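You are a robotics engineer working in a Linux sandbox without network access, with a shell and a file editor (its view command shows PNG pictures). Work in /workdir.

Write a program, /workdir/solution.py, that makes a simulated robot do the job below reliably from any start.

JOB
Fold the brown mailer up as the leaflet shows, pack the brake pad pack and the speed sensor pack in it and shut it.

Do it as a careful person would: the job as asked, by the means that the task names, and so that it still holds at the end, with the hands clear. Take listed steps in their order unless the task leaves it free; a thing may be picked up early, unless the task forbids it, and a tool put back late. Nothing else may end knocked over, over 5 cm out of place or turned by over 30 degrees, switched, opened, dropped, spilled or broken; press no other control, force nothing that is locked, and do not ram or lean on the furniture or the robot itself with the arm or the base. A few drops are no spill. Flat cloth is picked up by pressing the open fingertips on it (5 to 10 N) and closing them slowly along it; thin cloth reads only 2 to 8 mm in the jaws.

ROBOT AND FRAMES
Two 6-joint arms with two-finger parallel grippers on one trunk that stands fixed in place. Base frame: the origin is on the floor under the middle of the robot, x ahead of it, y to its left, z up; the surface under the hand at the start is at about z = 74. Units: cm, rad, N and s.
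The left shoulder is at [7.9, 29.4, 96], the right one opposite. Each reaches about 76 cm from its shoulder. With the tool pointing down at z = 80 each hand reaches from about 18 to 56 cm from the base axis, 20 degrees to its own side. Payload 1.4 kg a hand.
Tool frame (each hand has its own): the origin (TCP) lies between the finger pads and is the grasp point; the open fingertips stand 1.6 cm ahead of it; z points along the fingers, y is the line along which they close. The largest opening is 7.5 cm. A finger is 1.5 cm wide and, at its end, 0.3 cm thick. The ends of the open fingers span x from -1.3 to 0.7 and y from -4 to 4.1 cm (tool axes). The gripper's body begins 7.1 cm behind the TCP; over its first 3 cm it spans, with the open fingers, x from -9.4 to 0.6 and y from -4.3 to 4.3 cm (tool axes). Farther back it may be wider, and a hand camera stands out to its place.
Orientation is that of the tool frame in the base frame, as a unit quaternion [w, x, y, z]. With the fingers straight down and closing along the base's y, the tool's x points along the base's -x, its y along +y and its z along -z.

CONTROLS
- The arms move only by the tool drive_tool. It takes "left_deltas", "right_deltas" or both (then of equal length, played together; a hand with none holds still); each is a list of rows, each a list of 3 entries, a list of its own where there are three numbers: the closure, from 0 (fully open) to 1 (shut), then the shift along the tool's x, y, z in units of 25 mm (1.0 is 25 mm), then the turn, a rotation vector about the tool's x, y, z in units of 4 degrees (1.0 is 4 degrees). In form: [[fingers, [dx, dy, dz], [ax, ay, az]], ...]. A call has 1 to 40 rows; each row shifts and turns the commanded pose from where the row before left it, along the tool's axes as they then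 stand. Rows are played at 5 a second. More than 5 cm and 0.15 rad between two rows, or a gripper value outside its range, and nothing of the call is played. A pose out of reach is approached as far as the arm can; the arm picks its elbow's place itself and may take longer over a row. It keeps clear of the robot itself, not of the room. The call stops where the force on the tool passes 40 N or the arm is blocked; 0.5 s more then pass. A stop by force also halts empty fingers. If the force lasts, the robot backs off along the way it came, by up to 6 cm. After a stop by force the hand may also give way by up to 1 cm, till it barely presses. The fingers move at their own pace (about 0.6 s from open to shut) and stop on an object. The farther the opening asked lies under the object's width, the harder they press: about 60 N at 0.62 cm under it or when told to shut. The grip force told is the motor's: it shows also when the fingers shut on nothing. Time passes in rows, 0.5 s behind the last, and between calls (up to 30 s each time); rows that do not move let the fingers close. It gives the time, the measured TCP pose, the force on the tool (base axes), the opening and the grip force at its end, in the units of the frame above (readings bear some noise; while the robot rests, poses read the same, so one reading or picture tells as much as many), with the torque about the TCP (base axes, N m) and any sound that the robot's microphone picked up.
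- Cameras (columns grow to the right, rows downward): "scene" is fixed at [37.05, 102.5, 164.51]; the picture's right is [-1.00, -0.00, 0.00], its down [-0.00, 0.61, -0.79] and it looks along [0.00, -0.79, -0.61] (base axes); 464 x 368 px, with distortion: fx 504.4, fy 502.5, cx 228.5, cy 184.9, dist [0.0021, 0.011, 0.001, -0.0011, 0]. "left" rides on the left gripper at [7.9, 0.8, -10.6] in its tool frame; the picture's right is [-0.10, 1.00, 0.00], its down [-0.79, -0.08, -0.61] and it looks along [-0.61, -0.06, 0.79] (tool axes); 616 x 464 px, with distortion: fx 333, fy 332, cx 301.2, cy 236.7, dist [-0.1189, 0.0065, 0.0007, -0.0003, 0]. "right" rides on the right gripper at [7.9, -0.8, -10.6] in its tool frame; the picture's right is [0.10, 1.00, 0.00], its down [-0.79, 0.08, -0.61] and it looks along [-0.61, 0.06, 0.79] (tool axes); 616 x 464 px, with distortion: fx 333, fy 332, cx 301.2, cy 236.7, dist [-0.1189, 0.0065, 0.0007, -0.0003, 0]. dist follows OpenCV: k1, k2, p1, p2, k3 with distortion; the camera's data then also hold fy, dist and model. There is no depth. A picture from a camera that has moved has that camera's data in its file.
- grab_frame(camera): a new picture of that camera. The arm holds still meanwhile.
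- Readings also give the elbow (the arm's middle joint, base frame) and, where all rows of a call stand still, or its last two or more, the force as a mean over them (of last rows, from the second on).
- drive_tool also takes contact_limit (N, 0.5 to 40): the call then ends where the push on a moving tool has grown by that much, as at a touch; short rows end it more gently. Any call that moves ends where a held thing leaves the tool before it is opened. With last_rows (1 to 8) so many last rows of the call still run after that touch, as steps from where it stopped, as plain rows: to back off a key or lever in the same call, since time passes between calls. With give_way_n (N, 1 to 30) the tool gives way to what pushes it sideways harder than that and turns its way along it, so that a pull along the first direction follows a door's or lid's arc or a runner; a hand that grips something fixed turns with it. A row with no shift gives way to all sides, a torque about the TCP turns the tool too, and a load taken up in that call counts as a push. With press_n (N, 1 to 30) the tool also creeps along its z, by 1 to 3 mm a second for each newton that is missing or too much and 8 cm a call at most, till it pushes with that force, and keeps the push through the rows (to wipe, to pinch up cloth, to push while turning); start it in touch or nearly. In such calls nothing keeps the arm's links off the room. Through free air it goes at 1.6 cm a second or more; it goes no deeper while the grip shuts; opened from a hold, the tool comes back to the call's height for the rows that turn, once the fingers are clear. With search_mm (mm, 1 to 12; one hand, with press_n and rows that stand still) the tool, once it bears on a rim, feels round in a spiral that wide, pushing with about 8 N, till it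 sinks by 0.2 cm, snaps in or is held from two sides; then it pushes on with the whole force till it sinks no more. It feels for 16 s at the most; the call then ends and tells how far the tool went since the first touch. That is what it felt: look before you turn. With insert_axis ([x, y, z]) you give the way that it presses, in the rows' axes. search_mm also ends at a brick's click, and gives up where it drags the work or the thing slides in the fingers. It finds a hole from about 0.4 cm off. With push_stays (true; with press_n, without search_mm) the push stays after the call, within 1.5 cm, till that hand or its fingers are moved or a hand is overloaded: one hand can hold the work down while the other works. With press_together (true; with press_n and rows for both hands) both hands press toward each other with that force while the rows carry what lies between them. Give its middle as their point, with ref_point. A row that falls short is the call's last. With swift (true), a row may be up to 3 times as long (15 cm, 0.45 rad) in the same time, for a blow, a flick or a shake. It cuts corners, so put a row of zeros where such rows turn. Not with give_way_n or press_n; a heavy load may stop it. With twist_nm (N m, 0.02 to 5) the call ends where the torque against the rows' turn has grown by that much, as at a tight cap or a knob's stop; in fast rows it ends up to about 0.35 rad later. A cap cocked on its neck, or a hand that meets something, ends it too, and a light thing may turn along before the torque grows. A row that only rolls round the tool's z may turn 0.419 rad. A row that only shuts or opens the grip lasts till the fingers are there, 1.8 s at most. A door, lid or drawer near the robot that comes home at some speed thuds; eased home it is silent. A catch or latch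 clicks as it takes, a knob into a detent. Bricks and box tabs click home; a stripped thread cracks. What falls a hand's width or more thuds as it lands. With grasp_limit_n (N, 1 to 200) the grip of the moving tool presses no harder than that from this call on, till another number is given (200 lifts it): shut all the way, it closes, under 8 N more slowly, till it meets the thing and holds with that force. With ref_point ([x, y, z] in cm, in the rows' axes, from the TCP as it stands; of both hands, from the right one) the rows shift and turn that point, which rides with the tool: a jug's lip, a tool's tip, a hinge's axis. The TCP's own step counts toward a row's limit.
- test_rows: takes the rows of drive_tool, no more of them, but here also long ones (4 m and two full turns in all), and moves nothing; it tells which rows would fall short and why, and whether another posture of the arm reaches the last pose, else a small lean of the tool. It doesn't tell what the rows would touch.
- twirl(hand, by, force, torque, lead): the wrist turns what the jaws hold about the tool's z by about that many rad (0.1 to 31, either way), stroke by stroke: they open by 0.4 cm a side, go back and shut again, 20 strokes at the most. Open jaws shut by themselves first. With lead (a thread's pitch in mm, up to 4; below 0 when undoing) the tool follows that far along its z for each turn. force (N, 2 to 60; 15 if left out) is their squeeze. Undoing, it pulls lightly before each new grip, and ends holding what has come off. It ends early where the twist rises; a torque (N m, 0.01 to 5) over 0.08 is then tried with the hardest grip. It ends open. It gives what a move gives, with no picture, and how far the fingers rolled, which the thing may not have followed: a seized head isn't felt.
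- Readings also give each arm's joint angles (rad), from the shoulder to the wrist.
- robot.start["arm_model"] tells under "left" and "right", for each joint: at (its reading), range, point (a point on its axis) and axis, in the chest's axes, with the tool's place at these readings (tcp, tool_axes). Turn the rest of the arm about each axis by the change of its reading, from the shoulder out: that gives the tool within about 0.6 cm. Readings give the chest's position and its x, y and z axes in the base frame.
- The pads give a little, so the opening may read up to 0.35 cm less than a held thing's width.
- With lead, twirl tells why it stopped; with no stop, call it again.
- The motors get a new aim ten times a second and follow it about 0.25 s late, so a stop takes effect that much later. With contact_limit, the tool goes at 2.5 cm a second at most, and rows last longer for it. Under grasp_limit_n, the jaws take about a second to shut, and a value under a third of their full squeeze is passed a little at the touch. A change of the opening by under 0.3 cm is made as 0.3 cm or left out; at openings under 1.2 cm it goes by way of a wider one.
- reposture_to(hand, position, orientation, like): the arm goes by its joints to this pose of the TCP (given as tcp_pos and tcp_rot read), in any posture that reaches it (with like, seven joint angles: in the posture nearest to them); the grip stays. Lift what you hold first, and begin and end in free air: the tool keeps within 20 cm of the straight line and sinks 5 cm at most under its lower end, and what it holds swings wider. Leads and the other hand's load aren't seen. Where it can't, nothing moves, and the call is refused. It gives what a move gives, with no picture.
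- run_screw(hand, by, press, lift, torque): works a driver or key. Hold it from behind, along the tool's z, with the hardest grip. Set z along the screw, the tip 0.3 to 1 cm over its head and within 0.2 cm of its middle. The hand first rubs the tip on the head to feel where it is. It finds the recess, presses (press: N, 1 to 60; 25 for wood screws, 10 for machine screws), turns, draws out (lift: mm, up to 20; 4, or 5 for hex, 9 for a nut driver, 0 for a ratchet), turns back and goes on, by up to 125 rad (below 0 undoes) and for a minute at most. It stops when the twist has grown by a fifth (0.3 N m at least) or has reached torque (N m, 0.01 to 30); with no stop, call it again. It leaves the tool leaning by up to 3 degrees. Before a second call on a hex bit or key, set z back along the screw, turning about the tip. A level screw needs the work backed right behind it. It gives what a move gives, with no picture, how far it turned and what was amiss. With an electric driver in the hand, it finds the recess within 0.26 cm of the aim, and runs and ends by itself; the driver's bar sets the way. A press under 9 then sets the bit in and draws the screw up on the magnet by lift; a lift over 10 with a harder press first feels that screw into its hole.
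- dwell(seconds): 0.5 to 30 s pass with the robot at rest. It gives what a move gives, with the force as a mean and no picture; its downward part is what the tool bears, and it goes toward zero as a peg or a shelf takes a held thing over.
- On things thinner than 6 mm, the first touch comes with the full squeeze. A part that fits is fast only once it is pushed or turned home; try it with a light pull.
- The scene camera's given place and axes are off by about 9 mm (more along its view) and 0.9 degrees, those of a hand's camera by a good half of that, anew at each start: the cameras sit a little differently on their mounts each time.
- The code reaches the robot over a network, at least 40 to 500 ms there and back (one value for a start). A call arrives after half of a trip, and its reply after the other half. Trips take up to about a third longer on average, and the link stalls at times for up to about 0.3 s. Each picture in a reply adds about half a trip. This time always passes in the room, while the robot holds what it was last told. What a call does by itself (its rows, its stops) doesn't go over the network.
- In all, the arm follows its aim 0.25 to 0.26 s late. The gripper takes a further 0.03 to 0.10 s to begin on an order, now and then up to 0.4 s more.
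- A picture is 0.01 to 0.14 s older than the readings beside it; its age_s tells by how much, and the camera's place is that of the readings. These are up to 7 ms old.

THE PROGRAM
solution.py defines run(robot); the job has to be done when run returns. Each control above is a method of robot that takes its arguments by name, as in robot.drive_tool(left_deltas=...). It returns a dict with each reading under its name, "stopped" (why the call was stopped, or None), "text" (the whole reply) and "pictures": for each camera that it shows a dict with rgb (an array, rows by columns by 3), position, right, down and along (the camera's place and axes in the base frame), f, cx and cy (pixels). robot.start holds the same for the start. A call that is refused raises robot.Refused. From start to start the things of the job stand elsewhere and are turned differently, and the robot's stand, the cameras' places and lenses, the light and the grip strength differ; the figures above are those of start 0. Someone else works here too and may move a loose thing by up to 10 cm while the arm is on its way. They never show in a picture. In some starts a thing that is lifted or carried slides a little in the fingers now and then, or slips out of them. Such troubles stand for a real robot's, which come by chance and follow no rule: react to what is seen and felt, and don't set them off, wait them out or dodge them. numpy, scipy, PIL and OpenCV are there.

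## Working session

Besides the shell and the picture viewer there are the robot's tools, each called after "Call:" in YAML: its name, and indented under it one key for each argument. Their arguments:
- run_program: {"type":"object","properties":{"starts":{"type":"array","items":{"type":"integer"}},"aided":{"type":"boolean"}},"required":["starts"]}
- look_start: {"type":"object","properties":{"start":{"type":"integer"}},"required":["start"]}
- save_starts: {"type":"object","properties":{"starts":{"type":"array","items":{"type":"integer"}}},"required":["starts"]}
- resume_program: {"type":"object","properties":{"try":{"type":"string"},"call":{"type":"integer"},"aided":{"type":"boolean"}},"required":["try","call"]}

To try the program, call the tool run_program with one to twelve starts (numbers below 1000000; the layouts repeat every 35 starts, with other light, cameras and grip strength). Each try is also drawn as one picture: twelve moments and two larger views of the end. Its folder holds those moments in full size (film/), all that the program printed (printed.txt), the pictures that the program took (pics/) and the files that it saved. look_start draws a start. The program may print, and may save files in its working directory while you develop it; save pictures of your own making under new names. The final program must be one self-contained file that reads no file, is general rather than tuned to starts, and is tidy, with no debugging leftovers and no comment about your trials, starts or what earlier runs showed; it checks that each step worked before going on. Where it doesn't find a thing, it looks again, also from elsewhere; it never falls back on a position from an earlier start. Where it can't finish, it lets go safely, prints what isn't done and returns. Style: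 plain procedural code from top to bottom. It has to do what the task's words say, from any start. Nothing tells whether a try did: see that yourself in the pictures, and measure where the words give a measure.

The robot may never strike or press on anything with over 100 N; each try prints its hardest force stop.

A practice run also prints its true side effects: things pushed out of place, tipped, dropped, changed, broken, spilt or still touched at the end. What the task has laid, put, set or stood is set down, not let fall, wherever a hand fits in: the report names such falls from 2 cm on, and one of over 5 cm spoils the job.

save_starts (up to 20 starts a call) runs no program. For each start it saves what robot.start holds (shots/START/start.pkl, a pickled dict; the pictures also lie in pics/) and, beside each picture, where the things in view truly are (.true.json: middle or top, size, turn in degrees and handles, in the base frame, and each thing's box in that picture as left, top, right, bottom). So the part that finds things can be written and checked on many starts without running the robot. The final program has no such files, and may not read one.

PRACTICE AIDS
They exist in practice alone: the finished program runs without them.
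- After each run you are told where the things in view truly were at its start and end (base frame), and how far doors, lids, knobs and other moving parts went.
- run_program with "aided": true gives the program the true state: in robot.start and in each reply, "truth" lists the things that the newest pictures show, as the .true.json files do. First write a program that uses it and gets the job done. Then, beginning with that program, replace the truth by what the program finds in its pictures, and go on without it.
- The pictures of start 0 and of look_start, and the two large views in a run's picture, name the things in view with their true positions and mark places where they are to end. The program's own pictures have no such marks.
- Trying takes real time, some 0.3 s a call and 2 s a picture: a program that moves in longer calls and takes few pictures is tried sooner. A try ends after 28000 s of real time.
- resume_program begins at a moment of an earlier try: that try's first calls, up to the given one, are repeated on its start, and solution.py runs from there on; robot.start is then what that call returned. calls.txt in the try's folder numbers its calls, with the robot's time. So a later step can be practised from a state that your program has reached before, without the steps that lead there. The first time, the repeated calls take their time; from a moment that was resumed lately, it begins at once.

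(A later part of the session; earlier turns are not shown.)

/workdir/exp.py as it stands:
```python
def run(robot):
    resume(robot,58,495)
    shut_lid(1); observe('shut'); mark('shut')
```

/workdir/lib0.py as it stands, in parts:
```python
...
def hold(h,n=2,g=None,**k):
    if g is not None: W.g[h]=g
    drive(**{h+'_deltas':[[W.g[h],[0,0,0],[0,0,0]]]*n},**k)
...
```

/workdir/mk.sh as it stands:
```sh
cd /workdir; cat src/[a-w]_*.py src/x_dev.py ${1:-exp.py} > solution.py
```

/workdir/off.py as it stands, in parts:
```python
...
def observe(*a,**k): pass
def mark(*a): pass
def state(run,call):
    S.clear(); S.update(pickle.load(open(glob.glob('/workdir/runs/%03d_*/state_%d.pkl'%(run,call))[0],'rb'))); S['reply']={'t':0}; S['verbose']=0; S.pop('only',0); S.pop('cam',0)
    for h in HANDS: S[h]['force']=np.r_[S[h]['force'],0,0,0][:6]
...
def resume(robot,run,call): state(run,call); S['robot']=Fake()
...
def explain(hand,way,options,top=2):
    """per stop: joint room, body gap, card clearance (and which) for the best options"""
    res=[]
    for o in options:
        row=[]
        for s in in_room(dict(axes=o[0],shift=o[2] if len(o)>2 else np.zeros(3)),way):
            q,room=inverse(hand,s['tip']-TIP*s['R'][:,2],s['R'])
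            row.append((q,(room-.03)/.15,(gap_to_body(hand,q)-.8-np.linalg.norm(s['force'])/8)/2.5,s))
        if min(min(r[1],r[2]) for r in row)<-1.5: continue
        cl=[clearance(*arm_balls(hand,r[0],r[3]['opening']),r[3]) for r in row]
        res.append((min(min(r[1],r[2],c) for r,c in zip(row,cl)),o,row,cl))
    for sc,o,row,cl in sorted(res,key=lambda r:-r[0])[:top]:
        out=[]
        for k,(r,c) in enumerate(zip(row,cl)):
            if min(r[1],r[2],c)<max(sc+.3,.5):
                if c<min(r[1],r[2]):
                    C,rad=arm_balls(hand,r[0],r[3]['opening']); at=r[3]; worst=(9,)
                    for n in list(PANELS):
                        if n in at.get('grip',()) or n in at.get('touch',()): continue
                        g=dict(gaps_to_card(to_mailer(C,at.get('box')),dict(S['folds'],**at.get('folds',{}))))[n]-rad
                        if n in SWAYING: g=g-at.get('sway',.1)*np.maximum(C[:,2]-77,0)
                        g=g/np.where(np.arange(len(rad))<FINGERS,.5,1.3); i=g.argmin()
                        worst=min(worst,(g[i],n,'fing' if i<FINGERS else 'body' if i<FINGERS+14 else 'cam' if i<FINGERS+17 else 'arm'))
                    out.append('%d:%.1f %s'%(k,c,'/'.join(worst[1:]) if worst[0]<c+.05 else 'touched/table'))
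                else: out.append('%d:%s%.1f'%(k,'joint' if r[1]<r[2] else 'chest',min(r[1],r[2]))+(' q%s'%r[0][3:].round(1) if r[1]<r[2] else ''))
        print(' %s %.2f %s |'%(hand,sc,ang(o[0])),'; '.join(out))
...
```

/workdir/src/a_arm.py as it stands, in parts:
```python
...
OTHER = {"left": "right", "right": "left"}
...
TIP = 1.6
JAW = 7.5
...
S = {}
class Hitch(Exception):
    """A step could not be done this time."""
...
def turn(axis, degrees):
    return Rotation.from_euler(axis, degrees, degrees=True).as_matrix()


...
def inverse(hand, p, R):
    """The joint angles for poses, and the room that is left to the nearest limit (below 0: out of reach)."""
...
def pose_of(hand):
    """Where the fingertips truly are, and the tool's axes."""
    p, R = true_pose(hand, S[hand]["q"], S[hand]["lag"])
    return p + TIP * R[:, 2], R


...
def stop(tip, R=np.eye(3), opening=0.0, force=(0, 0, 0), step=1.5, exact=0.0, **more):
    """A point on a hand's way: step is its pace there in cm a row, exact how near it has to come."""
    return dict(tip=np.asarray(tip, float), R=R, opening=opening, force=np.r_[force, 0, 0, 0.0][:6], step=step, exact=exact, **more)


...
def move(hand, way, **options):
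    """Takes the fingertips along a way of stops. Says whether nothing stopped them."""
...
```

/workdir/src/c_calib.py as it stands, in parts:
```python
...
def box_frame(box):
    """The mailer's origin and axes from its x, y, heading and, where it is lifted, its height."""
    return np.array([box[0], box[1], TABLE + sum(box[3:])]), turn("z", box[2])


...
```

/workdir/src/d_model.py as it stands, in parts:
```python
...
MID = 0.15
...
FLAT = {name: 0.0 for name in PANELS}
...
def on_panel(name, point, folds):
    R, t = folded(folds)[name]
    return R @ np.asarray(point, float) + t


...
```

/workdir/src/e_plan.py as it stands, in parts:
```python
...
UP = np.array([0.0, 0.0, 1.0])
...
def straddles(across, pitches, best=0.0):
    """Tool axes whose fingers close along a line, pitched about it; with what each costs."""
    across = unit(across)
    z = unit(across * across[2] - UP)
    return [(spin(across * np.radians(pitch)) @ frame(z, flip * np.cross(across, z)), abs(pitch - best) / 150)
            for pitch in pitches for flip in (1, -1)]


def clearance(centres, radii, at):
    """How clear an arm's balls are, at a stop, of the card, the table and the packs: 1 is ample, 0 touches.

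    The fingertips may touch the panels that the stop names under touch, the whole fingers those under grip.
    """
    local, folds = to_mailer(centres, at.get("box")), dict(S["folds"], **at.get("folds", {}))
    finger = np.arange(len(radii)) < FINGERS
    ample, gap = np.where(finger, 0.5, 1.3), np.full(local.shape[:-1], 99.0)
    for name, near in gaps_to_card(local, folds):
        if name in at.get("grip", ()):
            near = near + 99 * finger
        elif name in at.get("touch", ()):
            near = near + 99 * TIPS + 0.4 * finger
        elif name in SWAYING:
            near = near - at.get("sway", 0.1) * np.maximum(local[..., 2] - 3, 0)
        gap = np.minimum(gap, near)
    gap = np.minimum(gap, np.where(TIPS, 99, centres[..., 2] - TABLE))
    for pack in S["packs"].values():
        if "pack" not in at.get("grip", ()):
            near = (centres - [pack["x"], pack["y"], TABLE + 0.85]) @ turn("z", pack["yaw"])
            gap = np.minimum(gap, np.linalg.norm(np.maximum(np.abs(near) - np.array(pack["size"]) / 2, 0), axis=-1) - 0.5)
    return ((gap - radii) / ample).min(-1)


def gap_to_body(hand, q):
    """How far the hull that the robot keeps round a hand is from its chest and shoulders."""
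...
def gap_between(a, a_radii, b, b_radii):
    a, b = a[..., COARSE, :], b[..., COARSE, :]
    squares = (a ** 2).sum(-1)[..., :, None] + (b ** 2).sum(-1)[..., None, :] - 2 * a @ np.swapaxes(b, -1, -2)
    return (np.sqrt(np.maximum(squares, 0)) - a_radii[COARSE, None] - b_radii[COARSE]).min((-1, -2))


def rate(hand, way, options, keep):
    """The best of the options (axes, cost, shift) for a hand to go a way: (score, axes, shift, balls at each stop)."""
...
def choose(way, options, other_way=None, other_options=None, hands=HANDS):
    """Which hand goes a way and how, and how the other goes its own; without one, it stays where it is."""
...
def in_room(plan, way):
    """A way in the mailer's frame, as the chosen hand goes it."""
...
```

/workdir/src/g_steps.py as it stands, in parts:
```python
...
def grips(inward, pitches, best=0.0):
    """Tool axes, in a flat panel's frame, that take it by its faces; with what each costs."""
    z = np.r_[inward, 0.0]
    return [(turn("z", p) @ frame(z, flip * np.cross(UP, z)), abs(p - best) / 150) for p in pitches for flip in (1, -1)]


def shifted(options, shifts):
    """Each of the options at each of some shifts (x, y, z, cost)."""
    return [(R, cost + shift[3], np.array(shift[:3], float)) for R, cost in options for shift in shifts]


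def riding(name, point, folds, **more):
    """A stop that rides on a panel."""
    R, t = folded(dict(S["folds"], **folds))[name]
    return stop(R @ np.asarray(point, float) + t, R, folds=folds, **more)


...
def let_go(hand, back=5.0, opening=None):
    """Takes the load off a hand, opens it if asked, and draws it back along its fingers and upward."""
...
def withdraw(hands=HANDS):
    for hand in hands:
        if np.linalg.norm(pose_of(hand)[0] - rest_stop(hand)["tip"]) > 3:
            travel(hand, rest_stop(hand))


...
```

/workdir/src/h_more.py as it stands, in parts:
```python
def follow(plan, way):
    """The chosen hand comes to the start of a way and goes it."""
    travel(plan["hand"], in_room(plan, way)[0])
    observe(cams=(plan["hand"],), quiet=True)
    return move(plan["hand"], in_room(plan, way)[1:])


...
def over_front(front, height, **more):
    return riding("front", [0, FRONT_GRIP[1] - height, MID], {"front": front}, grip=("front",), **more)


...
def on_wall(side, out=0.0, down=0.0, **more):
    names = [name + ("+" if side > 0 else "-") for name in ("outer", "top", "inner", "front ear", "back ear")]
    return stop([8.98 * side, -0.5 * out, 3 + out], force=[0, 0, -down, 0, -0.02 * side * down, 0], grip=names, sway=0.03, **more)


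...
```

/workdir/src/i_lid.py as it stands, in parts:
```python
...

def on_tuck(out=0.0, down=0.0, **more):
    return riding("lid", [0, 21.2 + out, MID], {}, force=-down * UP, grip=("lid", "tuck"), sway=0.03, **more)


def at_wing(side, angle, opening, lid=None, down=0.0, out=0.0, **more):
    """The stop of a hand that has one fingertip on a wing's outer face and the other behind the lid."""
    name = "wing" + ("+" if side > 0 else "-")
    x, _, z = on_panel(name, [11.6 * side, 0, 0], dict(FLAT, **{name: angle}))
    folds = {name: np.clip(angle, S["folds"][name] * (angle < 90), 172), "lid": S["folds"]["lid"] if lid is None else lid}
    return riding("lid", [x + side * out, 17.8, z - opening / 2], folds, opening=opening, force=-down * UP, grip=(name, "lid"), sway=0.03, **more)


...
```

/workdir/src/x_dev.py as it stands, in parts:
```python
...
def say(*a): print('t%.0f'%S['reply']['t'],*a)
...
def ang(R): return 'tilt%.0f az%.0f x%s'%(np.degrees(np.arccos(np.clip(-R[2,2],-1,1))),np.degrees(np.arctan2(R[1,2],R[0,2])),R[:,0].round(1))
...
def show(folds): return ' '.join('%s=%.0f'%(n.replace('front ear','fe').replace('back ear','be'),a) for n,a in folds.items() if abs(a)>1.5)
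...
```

View /workdir/v/a.png

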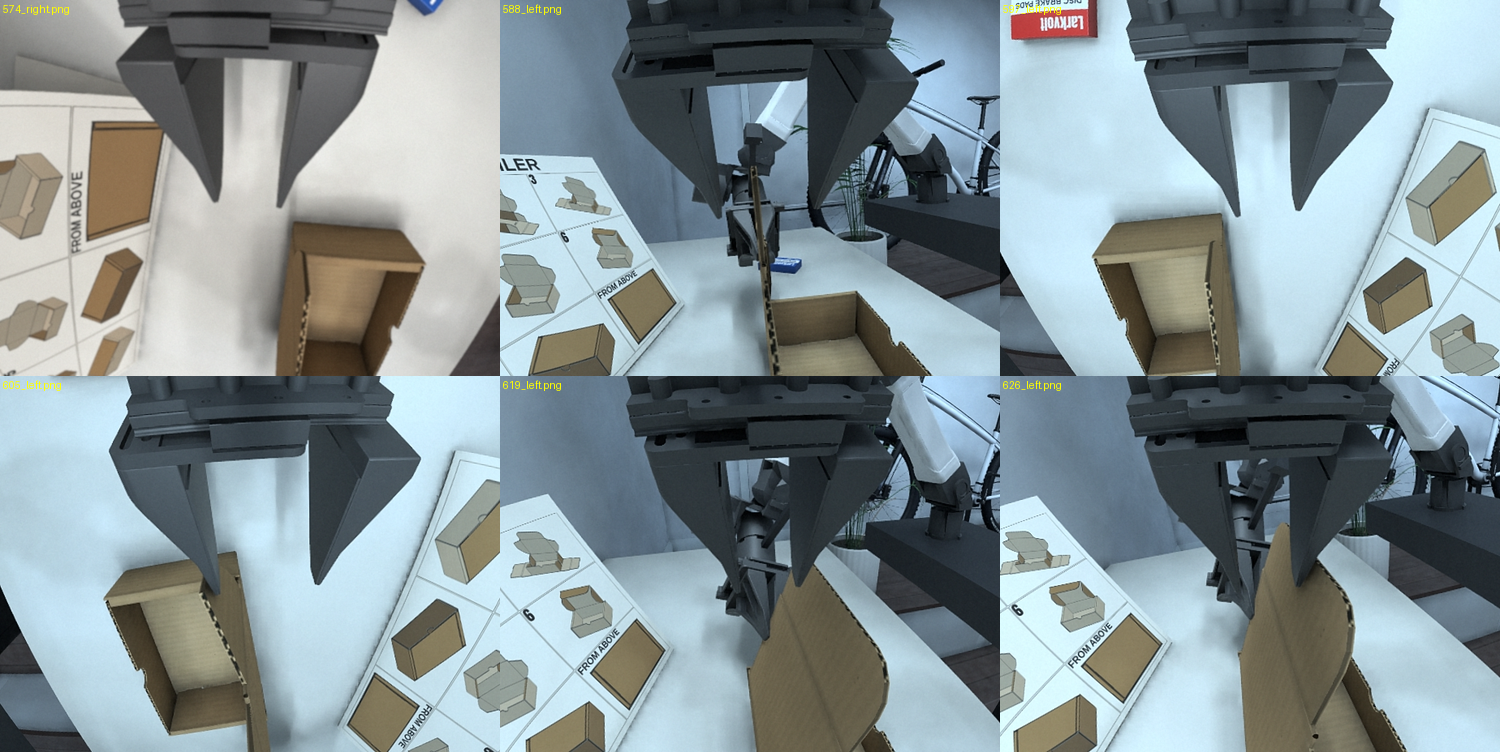

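```bash
cd /workdir; cat > t.py <<'E'
from off import *
state(58,495); S['packs']={}
S['folds'].update({'wing+':0,'wing-':0})
import itertools
def way(side,lid,T,x):
    return [riding('tuck',[side*x,25.3,MID],{'lid':lid,'tuck':t},grip=('tuck',),sway=0.0) for t in np.linspace(0,T,6)]
for hand,side in (('left',-1),):
  for wing in (0,96):
    S['folds'].update({'wing+':wing,'wing-':wing})
    for bx,by,yaw in itertools.product((40,44,48),(0,-10),(-90,-75,-60,-45,-30,-105)):
        S['box']=np.array([bx,by,yaw]); best=None
        for T in (135,125,115,105,95,85):
            r=rate(hand,way(side,5,T,5.5),grips([0,-1],[-side*p for p in range(30,111,10)]+[side*p for p in range(30,111,10)]),50)
            r=[o for o in r if o['score']>.15]
            if r:
                o=max(r,key=lambda o:o['score']); best='T%d sc%.2f z%s x%s'%(T,o['score'],o['axes'][:,2],o['axes'][:,0]); break
        if best and T>=105: print(wing,bx,by,yaw,best)
E
time python3 t.py
```

```text
0 40 -10 -105 T105 sc0.42 z[ 1. -0.  0.] x[-0. -1.  0.]
0 44 -10 -90 T105 sc0.45 z[ 1. -0.  0.] x[-0. -1.  0.]
0 44 -10 -105 T105 sc0.22 z[ 1. -0.  0.] x[-0. -1.  0.]
0 48 0 -90 T105 sc0.46 z[ 1. -0.  0.] x[-0. -1.  0.]
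0 48 -10 -90 T105 sc0.83 z[ 1. -0.  0.] x[-0. -1.  0.]
0 48 -10 -75 T105 sc0.16 z[ 1. -0.  0.] x[-0. -1.  0.]
0 48 -10 -105 T105 sc0.28 z[ 0.98 -0.17  0.  ] x[-0.17 -0.98  0.  ]
real	0m4.078s
user	0m3.463s
sys	0m0.196s
```

```bash
cd /workdir; cat > t.py <<'E'
from off import *
state(58,495); S['packs']={}
def way(side,lid,Ts,x):
    return [riding('tuck',[side*x,25.3,MID],{'lid':lid,'tuck':t},grip=('tuck',),sway=0.0) for t in Ts]
S['folds'].update({'wing+':96,'wing-':96})
for box in ((44,-5,-90),(47,-8,-90),(44,-5,-60),(44,-5,-30),(42,5,0),(46,5,0)):
  S['box']=np.array(box,float)
  for p in (70,80,90):
    for R,c in grips([0,-1],[p]):
        out=[]
        for s in in_room(dict(axes=R,shift=np.zeros(3)),way(-1,3,(0,40,80,105,125),5.5)):
            q,room=inverse('left',s['tip']-TIP*s['R'][:,2],s['R'])
            out.append('%s%s'%(q[3:].round(1),'!' if room<.05 else 'c' if gap_to_body('left',q)<1 else ''))
        print(box,p,R[:,0].round(1),' '.join(out))
E
python3 t.py
```

```text
(44, -5, -90) 70 [0.3 0.9 0. ] [ 0.1 -1.1  2.2]! [-0.6 -1.   1.9] [-1.2 -0.9  1.6] [-1.6 -1.   1.4]! [-1.8 -1.   1.3]!
(44, -5, -90) 70 [-0.3 -0.9  0. ] [ 0.3 -1.1 -0.8] [-0.5 -0.9 -1.1] [-1.4 -0.8 -1.5] [-1.9 -0.8 -1.7]! [-2.1 -0.9 -1.9]!
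(44, -5, -90) 80 [0.2 1.  0. ] [-0.4 -1.3  2.5]! [-0.8 -1.2  2.1]! [-1.2 -1.1  1.7] [-1.4 -1.1  1.4] [-1.6 -1.2  1.2]!
(44, -5, -90) 80 [-0.2 -1.   0. ] [-0.2 -1.2 -0.6] [-0.8 -1.1 -1. ] [-1.4 -1.  -1.5] [-1.7 -1.  -1.8]! [-1.9 -1.1 -2. ]!
(44, -5, -90) 90 [0. 1. 0.] [-1.2 -1.3  3.1]! [-1.2 -1.3  2.4]! [-1.2 -1.3  1.7] [-1.2 -1.3  1.3] [-1.2 -1.3  0.9]
(44, -5, -90) 90 [-0. -1.  0.] [-1.  -1.3 -0. ] [-1.2 -1.3 -0.7] [-1.4 -1.3 -1.4] [-1.5 -1.3 -1.9] [-1.5 -1.3 -2.2]!
(47, -8, -90) 70 [0.3 0.9 0. ] [ 0.1 -1.1  2.3]! [-0.5 -1.   2. ] [-1.1 -0.9  1.6] [-1.5 -0.9  1.4] [-1.7 -0.9  1.2]!
(47, -8, -90) 70 [-0.3 -0.9  0. ] [ 0.3 -1.1 -0.8] [-0.5 -0.9 -1.1] [-1.3 -0.8 -1.5] [-1.7 -0.8 -1.8]! [-1.9 -0.8 -2. ]!
(47, -8, -90) 80 [0.2 1.  0. ] [-0.4 -1.2  2.6]! [-0.7 -1.1  2.1]! [-1.1 -1.1  1.7] [-1.3 -1.1  1.4] [-1.4 -1.1  1.1]
(47, -8, -90) 80 [-0.2 -1.   0. ] [-0.2 -1.2 -0.5] [-0.7 -1.1 -1. ] [-1.3 -1.  -1.5] [-1.6 -1.  -1.8]! [-1.7 -1.  -2. ]!
(47, -8, -90) 90 [0. 1. 0.] [-1.1 -1.3  3.1]! [-1.1 -1.3  2.4]! [-1.  -1.3  1.7] [-1.  -1.3  1.3] [-1.  -1.3  0.9]
(47, -8, -90) 90 [-0. -1.  0.] [-0.9 -1.3 -0. ] [-1.1 -1.2 -0.7] [-1.3 -1.2 -1.4] [-1.4 -1.2 -1.9] [-1.4 -1.2 -2.2]!
(44, -5, -60) 70 [0.3 0.9 0. ] [-0.8 -0.6  2.8]! [-1.1 -0.4  2.3]! [-1.6 -0.2  1.7]! [-1.9 -0.2  1.3]! [-2.  -0.3  1. ]!
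(44, -5, -60) 70 [-0.3 -0.9  0. ] [-0.4 -0.6 -0.3] [-0.9 -0.2 -0.8] [-1.6  0.1 -1.4]! [-2.   0.1 -1.9]! [-2.2 -0.1 -2.2]!
(44, -5, -60) 80 [0.2 1.  0. ] [-1.2 -0.7  3. ]! [-1.4 -0.5  2.3]! [-1.6 -0.5  1.7]! [-1.7 -0.5  1.3]! [-1.8 -0.5  1. ]!
(44, -5, -60) 80 [-0.2 -1.   0. ] [-0.8 -0.6 -0.2] [-1.1 -0.4 -0.8] [-1.6 -0.2 -1.4]! [-1.9 -0.2 -1.9]! [-2.  -0.3 -2.2]!
(44, -5, -60) 90 [0. 1. 0.] [-1.6 -0.7  3.1]! [-1.6 -0.7  2.4]! [-1.6 -0.7  1.7]! [-1.5 -0.7  1.3]! [-1.5 -0.7  0.9]!
(44, -5, -60) 90 [-0. -1.  0.] [-1.3 -0.7 -0. ] [-1.4 -0.6 -0.7] [-1.7 -0.5 -1.4]! [-1.8 -0.5 -1.9]! [-1.9 -0.5 -2.2]!
(44, -5, -30) 70 [0.3 0.9 0. ] [-1.   0.2 -3.1]! [-1.1  0.6  2.5]! [-1.6  0.7  1.7]! [-2.   0.7  1.2]! [-2.2  0.6  0.8]!
(44, -5, -30) 70 [-0.3 -0.9  0. ] [-0.6  0.2  0. ] [-0.7  0.7 -0.6] [-1.4  0.9 -1.4] [-1.8  0.9 -2. ]! [-2.1  0.8 -2.4]!
(44, -5, -30) 80 [0.2 1.  0. ] [-1.5  0.2 -3.1]! [-1.5  0.4  2.4]! [-1.7  0.5  1.7]! [-1.9  0.4  1.3]! [-2.   0.4  0.9]!
(44, -5, -30) 80 [-0.2 -1.   0. ] [-1.   0.2  0. ] [-1.1  0.6 -0.7] [-1.5  0.7 -1.4]! [-1.8  0.7 -1.9]! [-2.   0.6 -2.3]!
(44, -5, -30) 90 [0. 1. 0.] [-1.8  0.2  3.1]! [-1.8  0.2  2.4]! [-1.8  0.2  1.7]! [-1.8  0.2  1.3]! [-1.7  0.2  0.9]!
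(44, -5, -30) 90 [-0. -1.  0.] [-1.4  0.2 -0. ] [-1.5  0.4 -0.7] [-1.6  0.5 -1.4]! [-1.8  0.5 -1.9]! [-1.9  0.4 -2.2]!
(42, 5, 0) 70 [0.3 0.9 0. ] [-0.7  1.  -2.6]! [-0.4  1.2 -3.1]! [-1.2  1.5  2.1]! [-2.6  1.4  0.6]! [-2.8  1.3  0.1]!
(42, 5, 0) 70 [-0.3 -0.9  0. ] [-0.3  0.9  0.4] [-0.1  1.2  0. ] [-0.7  1.5 -0.9] [-2.5  1.4 -2.7]! [-2.6  1.3 -3.1]!
(42, 5, 0) 80 [0.2 1.  0. ] [-1.3  1.  -2.9]! [-1.4  1.2  2.7]! [-1.8  1.2  1.8]! [-2.1  1.2  1.1]! [-2.3  1.2  0.7]!
(42, 5, 0) 80 [-0.2 -1.   0. ] [-0.8  1.   0.2] [-0.8  1.2 -0.4] [-1.4  1.3 -1.3] [-1.9  1.3 -2.1]! [-2.2  1.2 -2.5]!
(42, 5, 0) 90 [0. 1. 0.] [-2.   1.   3.1]! [-2.1  1.   2.4]! [-2.   1.   1.7]! [-2.   1.   1.3]! [-1.9  1.   0.9]!
(42, 5, 0) 90 [-0. -1.  0.] [-1.5  1.  -0. ] [-1.5  1.1 -0.7]! [-1.7  1.1 -1.4]! [-1.8  1.1 -1.9]! [-1.9  1.1 -2.2]!
(46, 5, 0) 70 [0.3 0.9 0. ] [-0.8  0.8 -2.8]! [-0.7  1.1  3. ]! [-1.4  1.3  1.9] [-2.2  1.3  0.9]! [-2.5  1.2  0.4]!
(46, 5, 0) 70 [-0.3 -0.9  0. ] [-0.4  0.8  0.3] [-0.3  1.1 -0.2] [-1.   1.4 -1.2] [-2.1  1.4 -2.3]! [-2.4  1.2 -2.8]!
(46, 5, 0) 80 [0.2 1.  0. ] [-1.4  0.9 -3. ]! [-1.4  1.   2.6]! [-1.7  1.1  1.8]! [-2.   1.1  1.2]! [-2.1  1.1  0.7]!
(46, 5, 0) 80 [-0.2 -1.   0. ] [-0.8  0.8  0.2] [-0.9  1.1 -0.5] [-1.4  1.2 -1.4] [-1.8  1.2 -2. ]! [-2.1  1.1 -2.4]!
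(46, 5, 0) 90 [0. 1. 0.] [-1.9  0.9  3.1]! [-1.9  0.9  2.4]! [-1.9  0.8  1.7]! [-1.9  0.8  1.3]! [-1.8  0.8  0.9]!
(46, 5, 0) 90 [-0. -1.  0.] [-1.4  0.9 -0. ] [-1.5  1.  -0.7] [-1.6  1.  -1.4]! [-1.7  1.  -1.9]! [-1.8  1.  -2.2]!
```

```bash
cd /workdir; sed -n '/^def over_lid/,/^import pickle/p' runs/061_start0/solution.py | head -60; grep -v TRUE runs/061_start0/printed.txt | cut -c1-130 | head -0; cut -c1-125 runs/061_start0/printed.txt | sed 's/pull \[[^]]*\] //' | head -50
```

```text
def over_lid(lid, tuck, a, c, push=(0, 0), lean=0.0, **more):
    """The stop of an open hand with one fingertip on the lid and one on the tuck, at distances from the crease between them.

    Where one of the distances is None, that finger stands off, and the hand leans as told.
    """
    folds, apart = dict(S["folds"], lid=lid, tuck=tuck), turn("x", lean) @ [0, 7.0, 0]
    far = on_panel("lid", [0, 22.43 - a, 0], folds) if a else on_panel("tuck", [0, 22.43 + c, 0], folds) + apart
    near = on_panel("tuck", [0, 22.43 + c, 0], folds) if c else far - apart
    span = far - near
    return stop((far + near) / 2, turn("x", np.degrees(np.arctan2(span[2], span[1]))), np.linalg.norm(span), [0, push[0], -push[1]],
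                folds={"lid": lid, "tuck": tuck}, grip=("lid", "tuck"), sway=0.0, **dict(dict(step=0.8), **more))


def shut_lid():
    lid, tuck = S["folds"]["lid"], S["folds"]["tuck"]
    above = over_lid(lid, tuck - 15, None, 3.4, exact=0.3)
    way = [dict(above, tip=above["tip"] + 3 * UP, folds={}), dict(above, folds={})]
    way += [over_lid(lid + 3, b, None, c, (0, f)) for b, c, f in ((85, 3.3, 1.5), (108, 3.5, 4))]
    way += [over_lid(*at, exact=0.3) for at in ((lid + 3, 116, 2, 3.7, (0, 4)), (20, 116, 2.2, 3.8, (0, 4)), (33, 116, 2.5, 3.8, (1, 4)), (46, 116, 2.8, 3.8, (1, 3)),
                                                (55, 116, 3, 3.8, (1, 2.5)), (62, 116, 3, 3.6, (1, 2.5)), (68, 112, 3, 3.2, (1, 2.5)), (73, 107, 3, 2.4, (1, 3)))]
    way += [over_lid(74, 103, 3, None, (0, 3), 25), over_lid(82, 96, 3, None, (0, 5), 20), over_lid(91, 88, 3, None, (0, 10), 20, pause=1)]
    way += [over_lid(88, 90, 3, None, lean=20)]
    way.append(dict(way[-1], tip=way[-1]["tip"] + 8 * UP))
    plan = choose(way, straddles([0, 1, 0], range(-40, 41, 10)))
    follow(plan, way)
    withdraw()


import pickle, time
t869 plan right 1.00 tilt40 az180 x[ 0.8  0.  -0.6] 
t876 [ 0.    7.09 19.27] r tip [ 0.11  7.13 19.04] F [-1.6  14.04  2.3 ] op 6.97
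t876   TRUE  [ 35.79  -3.25 282.03] e0.07 
t877 [ 0.   5.7 17.3] r tip [ 0.19  5.67 17.25] F [ 0.51 12.47  3.4 ] op 6.97
t877   TRUE  [ 35.79  -3.25 282.01] e0.07 lid=6 tuck=86
t879 [ 0.    5.63 15.92] r tip [ 0.18  4.94 15.71] F [0.1  0.49 4.6 ] op 6.97
t879   TRUE  [ 35.79  -3.26 281.95] e0.07 tuck=109
t884 [-0.    3.9  15.15] r tip [-0.14  3.81 14.9 ] F [ 1.01  0.91 -2.9 ] op 3.6
t884   TRUE  [ 35.77  -2.9  282.45] e0.07 lid=4 tuck=121
t885 STOP stopped in row 1 (right hand): the held thing left the tool; the commanded  []
t890 [-0.    1.08 13.98] r tip [ 0.55  1.01 13.88] F [-2.46  3.8  -1.4 ] op 3.6
t890   TRUE  [ 35.73  -3.42 281.97] e0.07 back=91 lid=21 tuck=118
t894 [ 0.   -0.53 12.61] r tip [ 0.07 -0.28 12.69] F [ 0.92 -1.42 -2.4 ] op 3.63
t894   TRUE  [ 34.98  -3.26 282.6 ] e0.06 lid=27 tuck=126
t896 [ 0.   -1.76 10.94] r tip [ 0.04 -0.5  11.92] F [-0.28  5.89  3.6 ] op 3.78
t896   TRUE  [ 34.97  -3.28 282.51] e0.07 tuck=133
t898 [ 0.   -2.37  9.65] r tip [-0.12 -0.08 11.39] F [1.78 2.59 9.5 ] op 3.84
t898   TRUE  [ 34.96  -3.28 282.52] e0.08 lid=31 tuck=140 top+=89 inner+=91
t900 [ 0.   -2.75  8.74] r tip [-0.12 -1.11  9.9 ] F [1.9  2.66 7.4 ] op 3.81
t900   TRUE  [ 34.85  -3.33 282.28] e0.08 lid=42 tuck=136 wing+=87
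t902 [ 0.   -3.12  8.04] r tip [-0.09 -1.64  9.17] F [1.3  2.28 8.3 ] op 3.81
t902   TRUE  [ 34.71  -3.38 282.11] e0.09 lid=50
t904 STOP stopped in row 3 (right hand): the held thing left the tool; the commanded  []
t907 [-0.   -3.41  7.67] r tip [ 0.03 -3.26  7.73] F [-1.83  5.81 -1.5 ] op 3.38
t907   TRUE  [ 34.07  -3.65 281.74] e0.09 lid=69
t909 [-0.   -5.08  6.88] r tip [-0.06 -4.37  7.67] F [-1.4   8.28  0.3 ] op 7.16
t909   TRUE  [ 33.49  -3.75 281.42] e0.11 lid=57 tuck=99
t911 [-0.   -5.46  6.08] r tip [-0.15 -3.56  7.22] F [ 1.81 -6.83  9.3 ] op 6.88
t911   TRUE  [ 33.61  -3.62 280.53] e0.10 lid=60 tuck=108
t914 [ 0.   -5.57  4.83] r tip [-0.32 -3.01  6.23] F [ 1.55  1.51 18.  ] op 7.01
t914   TRUE  [ 33.6   -3.61 280.57] e0.10 front=89 lid=64 tuck=116
t916 [-0.   -5.56  5.25] r tip [-0.34 -3.82  6.92] F [-0.43  6.12 -2.1 ] op 7.01
t916   TRUE  [ 32.75  -4.1  280.17] e0.10 lid=61 tuck=114
t919 [-0.   -5.56 13.25] r tip [-0.15 -5.67 13.46] F [-0.04  0.31 -6.3 ] op 6.97
t919   TRUE  [ 32.51  -4.14 279.84] e0.11 lid=37 tuck=81
t927   TRUE shut [ 32.51  -4.14 279.84] e0.11 front=89 back=91 lid=37 tuck=81 fe+?=90 be+=90 wing+=86 outer+=90 top+=88 inner
t927 MARK shut call 645
```

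```bash
cd /workdir; python3 - <<'E'
s=open('src/i_lid.py').read()
a=s.index('def on_tuck'); 
new='''def at_wing(side, angle, opening, lid=0.0, push=0.0, out=0.0, **more):
    """The stop of a hand that has one fingertip on a wing's outer face and the other behind the lid."""
    name = "wing" + ("+" if side > 0 else "-")
    x, _, z = on_panel(name, [11.6 * side, 0, 0], dict(FLAT, **{name: angle}))
    folds = {name: np.clip(angle, S["folds"][name] * (angle < 90), 172), "lid": S["folds"]["lid"] + lid}
    force = push * np.array([-side * np.sin(np.radians(angle)), -np.cos(np.radians(angle)), 0])
    return riding("lid", [x + side * out, 17.0, z - opening / 2], folds, opening=opening, force=force, grip=(name, "lid"), sway=0.03, **more)


def wing_way(side):
    """A wing is swept round, pinched flat on the lid and let go again."""
    name = "wing" + ("+" if side > 0 else "-")
    now = S["folds"][name]
    behind = [dict(at_wing(side, now - 30, 3.0, out=out, exact=0.3 * (out == 0)), grip=()) for out in (6, 0)]
    sweep = [at_wing(side, *at, step=1) for at in ((20, 3, 9, 1.3), (50, 4, 11, 2.3), (80, 5.2, 5, 3), (105, 5.2, 0, 3), (130, 4.2, 0, 2.5)) if at[0] > now]
    sweep[-1]["exact"] = 0.3
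    pinch = [at_wing(side, 148, 2.2, step=0.6), at_wing(side, 172, 0.7, step=0.6), dict(at_wing(side, 172, 0.7), opening=0.0, pause=0.6)]
    leave = [at_wing(side, a, w, step=1) for a, w in ((140, 3.6), (110, 5.2), (85, 5.2))] + [at_wing(side, 85, 5.2, out=5)]
    leave = [dict(s, folds={name: max(s["folds"][name], 96)}) for s in leave]
    return behind + sweep + pinch + leave, shifted(grips([-side, 0], [side * p for p in range(10, 71, 10)], 35 * side), [(0, 0, 0, 0)])


def crease_way():
    """The tuck is gripped and bent forward as far as the wrist goes."""
    def at(tuck, out=0.0, **more):
        return riding("tuck", [0, 23.9 + out, MID], {"tuck": tuck}, force=[0, (tuck - now) / 50, 0], grip=("tuck", "lid"), sway=0.03, **more)

    now = S["folds"]["tuck"]
    way = [at(now, 6, opening=4), at(now, opening=4, exact=0.2), at(now, rows=4, pause=0.2)] + [at(a) for a in np.linspace(now, 78, 5)[1:]]
    way += [dict(s, force=np.zeros(6)) for s in (at(42), at(42, opening=4, pause=0.2), at(42, 6, opening=4))]
    return way, shifted(grips([0, -1], range(-60, 61, 10)), [(x, 0, 0, abs(x) / 30) for x in (-4, 0, 4)])


def palm_way():
    """The open hand comes down over the lid, and its palm presses the tuck's edge down."""
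    def at(tuck, lean, force=0.0, up=0.0, **more):
        folds, R = {"tuck": tuck, "lid": 0.0}, turn("x", lean)
        edge = on_panel("tuck", [0, 27.5, 0], dict(S["folds"], **folds))
        return stop(edge + R @ [0, 2.2, up - PALM], R, JAW, -force * R[:, 2], 0.8, folds=folds, clasp=("tuck", "lid"), sway=0.03, **more)

    now = S["folds"]["tuck"]
    way = [at(now, 8, up=PALM + 1), at(now, 8, up=1, exact=0.3)] + [at(*a) for a in ((60, 14, 2), (80, 24, 3.8), (100, 29, 4.2)) if a[0] > now]
    way += [at(119, 29, 8, pause=1), at(95, 27, 2), at(68, 15, up=0.5), at(68, 15, up=PALM + 1)]
    return way, shifted(straddles([0, 1, 0], [0]), [(x, 0, 0, abs(x) / 30) for x in range(-8, 9, 2)])


def over_lid(lid, tuck, a, c, push=(0, 0), lean=0.0, gape=7.0, **more):
    """The stop of an open hand with one fingertip on the lid and one on the tuck, at distances from the crease between them.

    Where one of the distances is None, that finger stands off by the gape, and the hand leans as told.
    """
    folds, apart = dict(S["folds"], lid=lid, tuck=tuck), turn("x", lean) @ [0, gape, 0]
    far = on_panel("lid", [0, 22.43 - a, 0], folds) if a else on_panel("tuck", [0, 22.43 + c, 0], folds) + apart
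    near = on_panel("tuck", [0, 22.43 + c, 0], folds) if c else far - apart
    span = far - near
    return stop((far + near) / 2, turn("x", np.degrees(np.arctan2(span[2], span[1]))), np.linalg.norm(span), [0, push[0], -push[1]],
                folds={"lid": lid, "tuck": max(tuck, 0)}, grip=("lid", "tuck"), sway=0.0, **dict(dict(step=0.8), **more))


def shutting_way():
    """The lid and the tuck are pinched to a V, swung down into the box and pressed shut."""
    lid, tuck = S["folds"]["lid"], S["folds"]["tuck"]
    above = dict(over_lid(lid, tuck - 15, None, 3.6, exact=0.3), folds={})
    pinch = [dict(above, tip=above["tip"] + 3 * UP, exact=0), above]
    pinch += [over_lid(lid + 3, b, None, 3.6, (0, f), gape=w) for b, f, w in ((88, 1.5, 6.5), (110, 4, 5.2))]
    pinch += [over_lid(lid + 3, PINCHED, 2.4, 3.7, (0, 3), exact=0.3)]
    swing = [over_lid(a, PINCHED, 2.7, 3.7, (0, 2.5), exact=0.3) for a in (20, 33, 46, 56, 64, 70) if a > lid + 8]
    swing += [over_lid(74, 105, 2.7, 2.7, (0, 4), step=0.2), over_lid(78, 100, 2.7, None, (0, 5), 24, 5, step=0.25)]
    swing += [over_lid(84, 96, 2.7, None, (0, 6), 15, 5.5), over_lid(91, 88, 2.7, None, (0, 12), 15, 5.5, pause=1), over_lid(88, 90, 2.7, None, lean=15, gape=5.5)]
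    swing.append(dict(swing[-1], tip=swing[-1]["tip"] + 8 * UP))
    return pinch + swing, shifted(straddles([0, 1, 0], range(-50, 51, 10)), [(x, 0, 0, abs(x) / 20) for x in (-2, 0, 2)])


PALM = 8.7
PINCHED = 118
HOME = np.array([43.0, 0.0, -90.0])


def hold_wall(side, home, jobs):
    """One hand takes a side wall so that the other has room for some jobs, slides the mailer home and holds it down."""
    reach = [on_wall(side, 6, opening=4), on_wall(side, opening=4, exact=0.15), on_wall(side, rows=4, pause=0.2)]
    holder, held = "right" if side > 0 else "left", on_wall(side, down=12, box=home)
    holds = rate(holder, [held] + reach, shifted(straddles([1, 0, 0], range(-20, 51, 10)), [(0, -y, 0, 0) for y in (0, 1.5, 3)]), 50)
    if not holds:
        raise Hitch("no hand can hold the box")
    total = np.array([hold["score"] - hold["cost"] for hold in holds])
    for way, options in jobs:
        ways = rate(OTHER[holder], [dict(s, box=home) for s in way], options, 12)
        fits = [np.minimum(w["score"], (gap_between(w["balls"], w["radii"], np.array([h["balls"][:1] for h in holds]), w["radii"]).min(1) - 2.5) / 3.5) for w in ways]
        total = np.minimum(total, np.max(fits or [[-1.0]], 0))
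        say('job', len(ways), '%.2f' % np.max(fits or [[-1.0]]))
    plan = dict(holds[total.argmax()], hand=holder)
    say('hold', '%.2f' % total.max(), plan['shift'], ang(plan['axes']))
    withdraw([OTHER[holder]])
    follow(plan, reach)
    observe("held")
    origin, B = box_frame(S["box"])
    tip, R = pose_of(holder)
    plan.update(axes=B.T @ R, shift=B.T @ (tip - origin) - held["tip"])
    S["box"] = home.copy()
    move(holder, in_room(plan, [dict(held, force=held["force"] / 6, exact=0.3), held]))
    return holder


def do(hand, job):
    way, options = job
    follow(choose(way, options, hands=[hand]), way)


def shut_lid():
    holder = hold_wall(1, HOME, [wing_way(-1)])
    S['verbose']=3; S['only']=OTHER[holder]; S['cam']=('scene',OTHER[holder])
    do(OTHER[holder], wing_way(-1)); S['folds']['wing-']=96
    observe('wing A')
    S['verbose']=0
    let_go(holder, 7, opening=3.5)
    withdraw()
    S['folds']['wing+']=96; jobs=[crease_way()]; S['folds']['tuck']=42; jobs.append(palm_way()); S['folds'].update({'wing+':0,'tuck':0})
    holder = hold_wall(-1, HOME, [wing_way(1)] + jobs)
    hand = OTHER[holder]
    do(hand, wing_way(1)); S['folds']['wing+']=96
    observe('wing B'); mark('wing B')
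    S['verbose']=3; S['only']=hand; S['cam']=('scene',hand)
    do(hand, crease_way()); S['folds']['tuck']=42
    observe('creased'); mark('creased')
    do(hand, palm_way()); S['folds']['tuck']=66
    observe('pressed')
    S['verbose']=0
    let_go(holder, 7, opening=3.5)
    withdraw()
    observe('free'); mark('free')
'''
open('src/i_lid.py','w').write(s[:a]+new)
s=open('src/e_plan.py').read()
s=s.replace('''        if name in at.get("grip", ()):
            near = near + 99 * finger''','''        if name in at.get("clasp", ()):
            continue
        if name in at.get("grip", ()):
            near = near + 99 * finger''')
open('src/e_plan.py','w').write(s)
E
cat > exp.py <<'E'
def run(robot):
    resume(robot,58,495)
    shut_lid()
E
python3 off.py 2>&1 | tail -20 | cut -c1-200
```

```text
t0 job 3 0.89
t0 hold 0.87 [ 0. -3.  0.] tilt20 az90 x[ 0.  -0.9 -0.3]
t9 plan left 0.89 tilt90 az-30 x[0.5 0.9 0. ] 
Traceback (most recent call last):
  File "/workdir/off.py", line 84, in <module>
    exec(open('exp.py').read()); t0=time.time(); run(Fake()); print('dry ok %.1fs cpu'%(time.time()-t0))
                                                 ~~~^^^^^^^^
  File "<string>", line 3, in run
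  File "all", line 1221, in shut_lid
  File "all", line 1187, in hold_wall
Hitch: no hand can hold the box
```

```bash
cd /workdir; cat > t.py <<'E'
from off import *
state(58,495); S['packs']={}; S['box']=HOME.copy(); print(show(S['folds']))
S['folds']['wing-']=96
side=-1
reach = [on_wall(side, 6, opening=4), on_wall(side, opening=4, exact=0.15), on_wall(side, rows=4, pause=0.2)]
explain('left',[on_wall(side, down=12)]+reach,shifted(straddles([1, 0, 0], range(-20, 71, 10)), [(0, -y, 0, 0) for y in (0, 1.5, 3,4)]),6)
E
python3 t.py | cut -c1-200
```

```text
front=89 back=89 fe+=90 be+=90 outer+=90 top+=83 inner+=97 fe-=90 be-=90 outer-=90 top-=82 inner-=97
 left -0.47 tilt50 az90 x[ 0.  -0.6 -0.8] | 0:-0.5 front/fing; 2:-0.5 front/fing; 3:-0.5 front/fing
 left -0.69 tilt60 az90 x[ 0.  -0.5 -0.9] | 0:-0.7 front/fing; 2:-0.7 front/fing; 3:-0.7 front/fing
 left -0.78 tilt40 az90 x[ 0.  -0.8 -0.6] | 0:-0.8 front/fing; 2:-0.8 front/fing; 3:-0.8 front/fing
 left -0.84 tilt60 az90 x[ 0.  -0.5 -0.9] | 0:-0.8 front/fing; 1:chest0.4; 2:-0.8 front/fing; 3:-0.8 front/fing
 left -0.84 tilt50 az90 x[ 0.  -0.6 -0.8] | 0:-0.8 front/fing; 1:chest0.4; 2:-0.8 front/fing; 3:-0.8 front/fing
 left -0.97 tilt40 az90 x[ 0.  -0.8 -0.6] | 0:-1.0 front/fing; 2:-1.0 front/fing; 3:-1.0 front/fing
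```

```bash
cd /workdir; python3 - <<'E'
s=open('src/i_lid.py').read()
s=s.replace('''    reach = [on_wall(side, 6, opening=4), on_wall(side, opening=4, exact=0.15), on_wall(side, rows=4, pause=0.2)]
    holder, held = "right" if side > 0 else "left", on_wall(side, down=12, box=home)
    holds = rate(holder, [held] + reach, shifted(straddles([1, 0, 0], range(-20, 51, 10)), [(0, -y, 0, 0) for y in (0, 1.5, 3)]), 50)
''','''    front = S["folds"]["front"]
    reach = [over_front(front, 7, opening=4), over_front(front, 1, opening=4, exact=0.15), over_front(front, 1, rows=4, pause=0.2)]
    holder, held = "right" if side > 0 else "left", over_front(front, 1, force=-12 * UP, box=home)
    holds = rate(holder, [held] + reach, shifted(grips([0, 1], range(-60, 61, 10), 25 * side), [(side * x, 0, 0, 0) for x in (2, 4, 6)]), 50)
''')
s=s.replace('''plan.update(axes=B.T @ R, shift=B.T @ (tip - origin) - held["tip"])''','''plan.update(axes=(B @ held["R"]).T @ R, shift=held["R"].T @ (B.T @ (tip - origin) - held["tip"]))''')
open('src/i_lid.py','w').write(s)
E
python3 off.py 2>&1 | tail -20 | cut -c1-200
```

```text
t9 plan left 0.89 tilt90 az-30 x[0.5 0.9 0. ] 
t39 job 3 0.89
t39 job 12 1.00
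t39 job 0 -1.00
t39 hold -1.00 [-2.  0.  0.] tilt90 az70 x[-0.9  0.3  0. ]
t49 plan right 0.89 tilt90 az-150 x[-0.5  0.9  0. ] 
 why left each [16, 22, 20, 28, 34, 39, 42, 34, 32, 40] cum [16, 16, 14, 14, 14, 13, 11, 11, 11, 11] other 
 why right each [16, 22, 20, 28, 34, 39, 42, 34, 32, 40] cum [16, 16, 14, 14, 14, 13, 11, 11, 11, 11] other 
Traceback (most recent call last):
  File "/workdir/off.py", line 84, in <module>
    exec(open('exp.py').read()); t0=time.time(); run(Fake()); print('dry ok %.1fs cpu'%(time.time()-t0))
                                                 ~~~^^^^^^^^
  File "<string>", line 3, in run
  File "all", line 1227, in shut_lid
  File "all", line 1210, in do
  File "/workdir/off.py", line 21, in choose
    try: return _choose(way,options,*a,**k)
                ~~~~~~~^^^^^^^^^^^^^^^^^^^^
  File "all", line 676, in choose
Hitch: the hands find no room for this
```

```bash
cd /workdir; cat > t.py <<'E'
from off import *
state(58,495); S['packs']={}; S['box']=HOME.copy()
S['folds'].update({'wing-':96,'wing+':96,'tuck':42})
explain('right',*palm_way(),3)
w,o=palm_way()
for s in w: print(s['tip'])
E
python3 t.py | cut -c1-300
```

```text
 right -1.00 tilt0 az0 x[-1.  0.  0.] | 0:joint-0.8 q[ 1.6 -0.1 -2.1]; 1:joint-0.7 q[ 1.2 -0.1 -2.1]; 2:joint-0.8 q[ 0.9 -0.1 -2.1]; 3:joint-0.8 q[ 0.6 -0.2 -2.1]; 4:joint-0.7 q[ 0.5 -0.3 -2.1]; 5:-0.8 tuck/body; 6:joint-0.8 q[ 0.5 -0.3 -2.1]; 7:joint-0.8 q[ 0.9 -0.1 -2.2]; 8:joint-1.0 q[ 1.2 -0.2 -
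 right -1.43 tilt0 az0 x[1. 0. 0.] | 0:joint-1.4 q[ 1.7 -0.1  0.9]; 1:joint0.5 q[ 1.4 -0.1  0.9]
 right -1.45 tilt0 az0 x[-1.  0.  0.] | 0:joint-0.5 q[ 1.5 -0.1 -2.1]; 1:joint-0.4 q[ 1.1 -0.1 -2.1]; 2:joint-0.5 q[ 0.9 -0.1 -2.1]; 3:joint-0.5 q[ 0.6 -0.2 -2.1]; 4:-0.6 tuck/body; 5:-1.5 wing+/fing; 6:joint-0.5 q[ 0.5 -0.3 -2.1]; 7:joint-0.6 q[ 0.9 -0.1 -2.1]; 8:joint-0.8 q[ 1.1 -0.1 -2.1]
[ 0.    4.7  22.14]
[ 0.    5.91 13.52]
[ 0.    5.85 11.74]
[ 0.    6.48 10.97]
[0.   7.   9.72]
[0.   7.49 8.12]
[0.   6.73 9.95]
[ 0.    5.52 11.68]
[ 0.    3.13 20.57]
```

```bash
cd /workdir; python3 - <<'E'
s=open('src/i_lid.py').read()
s=s.replace("way = [at(now, 8, up=PALM + 1), at(now, 8, up=1, exact=0.3)]","way = [at(now, 32, up=PALM + 1), at(now, 20, up=4.5), at(now, 12, up=1, exact=0.3)]")
s=s.replace("at(68, 15, up=0.5), at(68, 15, up=PALM + 1)]","at(68, 20, up=0.5), at(68, 32, up=PALM + 1)]")
open('src/i_lid.py','w').write(s)
s=open('off.py').read()
s=s.replace("if n in at.get('grip',()) or n in at.get('touch',()): continue","if n in at.get('grip',()) or n in at.get('touch',()) or n in at.get('clasp',()): continue")
open('off.py','w').write(s)
E
python3 t.py | head -3 | cut -c1-300; python3 off.py 2>&1 | tail -20 | cut -c1-200
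```

```text
 right 1.10 tilt0 az0 x[1. 0. 0.] | 2:joint1.1 q[ 1.2 -0.1  0.9]; 6:1.3 wing-/body
 right 0.40 tilt0 az0 x[1. 0. 0.] | 6:0.4 wing+/body
 right -0.15 tilt0 az0 x[1. 0. 0.] | 2:joint0.3 q[ 1.3 -0.1  0.9]; 6:-0.1 wing-/body
t39 job 3 0.89
t39 job 12 1.00
t39 job 2 -0.39
t39 hold -0.39 [-4.  0.  0.] tilt90 az40 x[-0.6  0.8  0. ]
t48 plan right 0.89 tilt90 az-150 x[-0.5  0.9  0. ] 
t61 plan right 1.00 tilt90 az-140 x[ 0.6 -0.8  0. ] 
 why left each [8, 6, 3, 4, 4, 4, 2, 4, 5, 8] cum [8, 6, 3, 3, 3, 3, 2, 2, 2, 2] other 
 why right each [8, 6, 3, 4, 4, 4, 2, 4, 5, 8] cum [8, 6, 3, 3, 3, 3, 2, 2, 2, 2] other 
Traceback (most recent call last):
  File "/workdir/off.py", line 84, in <module>
    exec(open('exp.py').read()); t0=time.time(); run(Fake()); print('dry ok %.1fs cpu'%(time.time()-t0))
                                                 ~~~^^^^^^^^
  File "<string>", line 3, in run
  File "all", line 1229, in shut_lid
  File "all", line 1210, in do
  File "/workdir/off.py", line 21, in choose
    try: return _choose(way,options,*a,**k)
                ~~~~~~~^^^^^^^^^^^^^^^^^^^^
  File "all", line 676, in choose
Hitch: the hands find no room for this
```

```bash
cd /workdir; python3 - <<'E'
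s=open('src/i_lid.py').read()
s=s.replace("R @ [0, 2.2, up - PALM]","R @ [0, 1.7, up - PALM]")
s=s.replace("S['folds']['wing+']=96; jobs=[crease_way()]; S['folds']['tuck']=42; jobs.append(palm_way()); S['folds'].update({'wing+':0,'tuck':0})","S['folds']['wing+']=96; jobs=[crease_way()]; S['folds'].update({'wing+':0,'tuck':0})")
a=s.index("    observe('creased')")
s=s[:a]+'''    S['verbose']=0
    let_go(holder, 7, opening=3.5)
    withdraw([holder])
    observe('creased'); mark('creased')
    S['verbose']=3
    do(hand, palm_way()); S['folds']['tuck']=66
    observe('pressed'); mark('pressed')
    do(hand, shutting_way())
    withdraw()
    observe('shut'); mark('shut')
'''
open('src/i_lid.py','w').write(s)
E
python3 off.py 2>&1 | tail -20 | cut -c1-200 && sh mk.sh
```

```text
t0 job 3 0.89
t0 hold 0.89 [6. 0. 0.] tilt90 az110 x[0.9 0.3 0. ]
t9 plan left 0.89 tilt90 az-30 x[0.5 0.9 0. ] 
t39 job 3 0.89
t39 job 12 1.00
t39 hold 0.64 [-6.  0.  0.] tilt90 az70 x[-0.9  0.3  0. ]
t48 plan right 0.89 tilt90 az-150 x[-0.5  0.9  0. ] 
t61 plan right 0.84 tilt90 az-150 x[ 0.5 -0.9  0. ] 
t90 plan right 1.00 tilt0 az0 x[1. 0. 0.] 
t109 plan right 0.72 tilt40 az180 x[ 0.8  0.  -0.6] 
dry ok 0.9s cpu
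```

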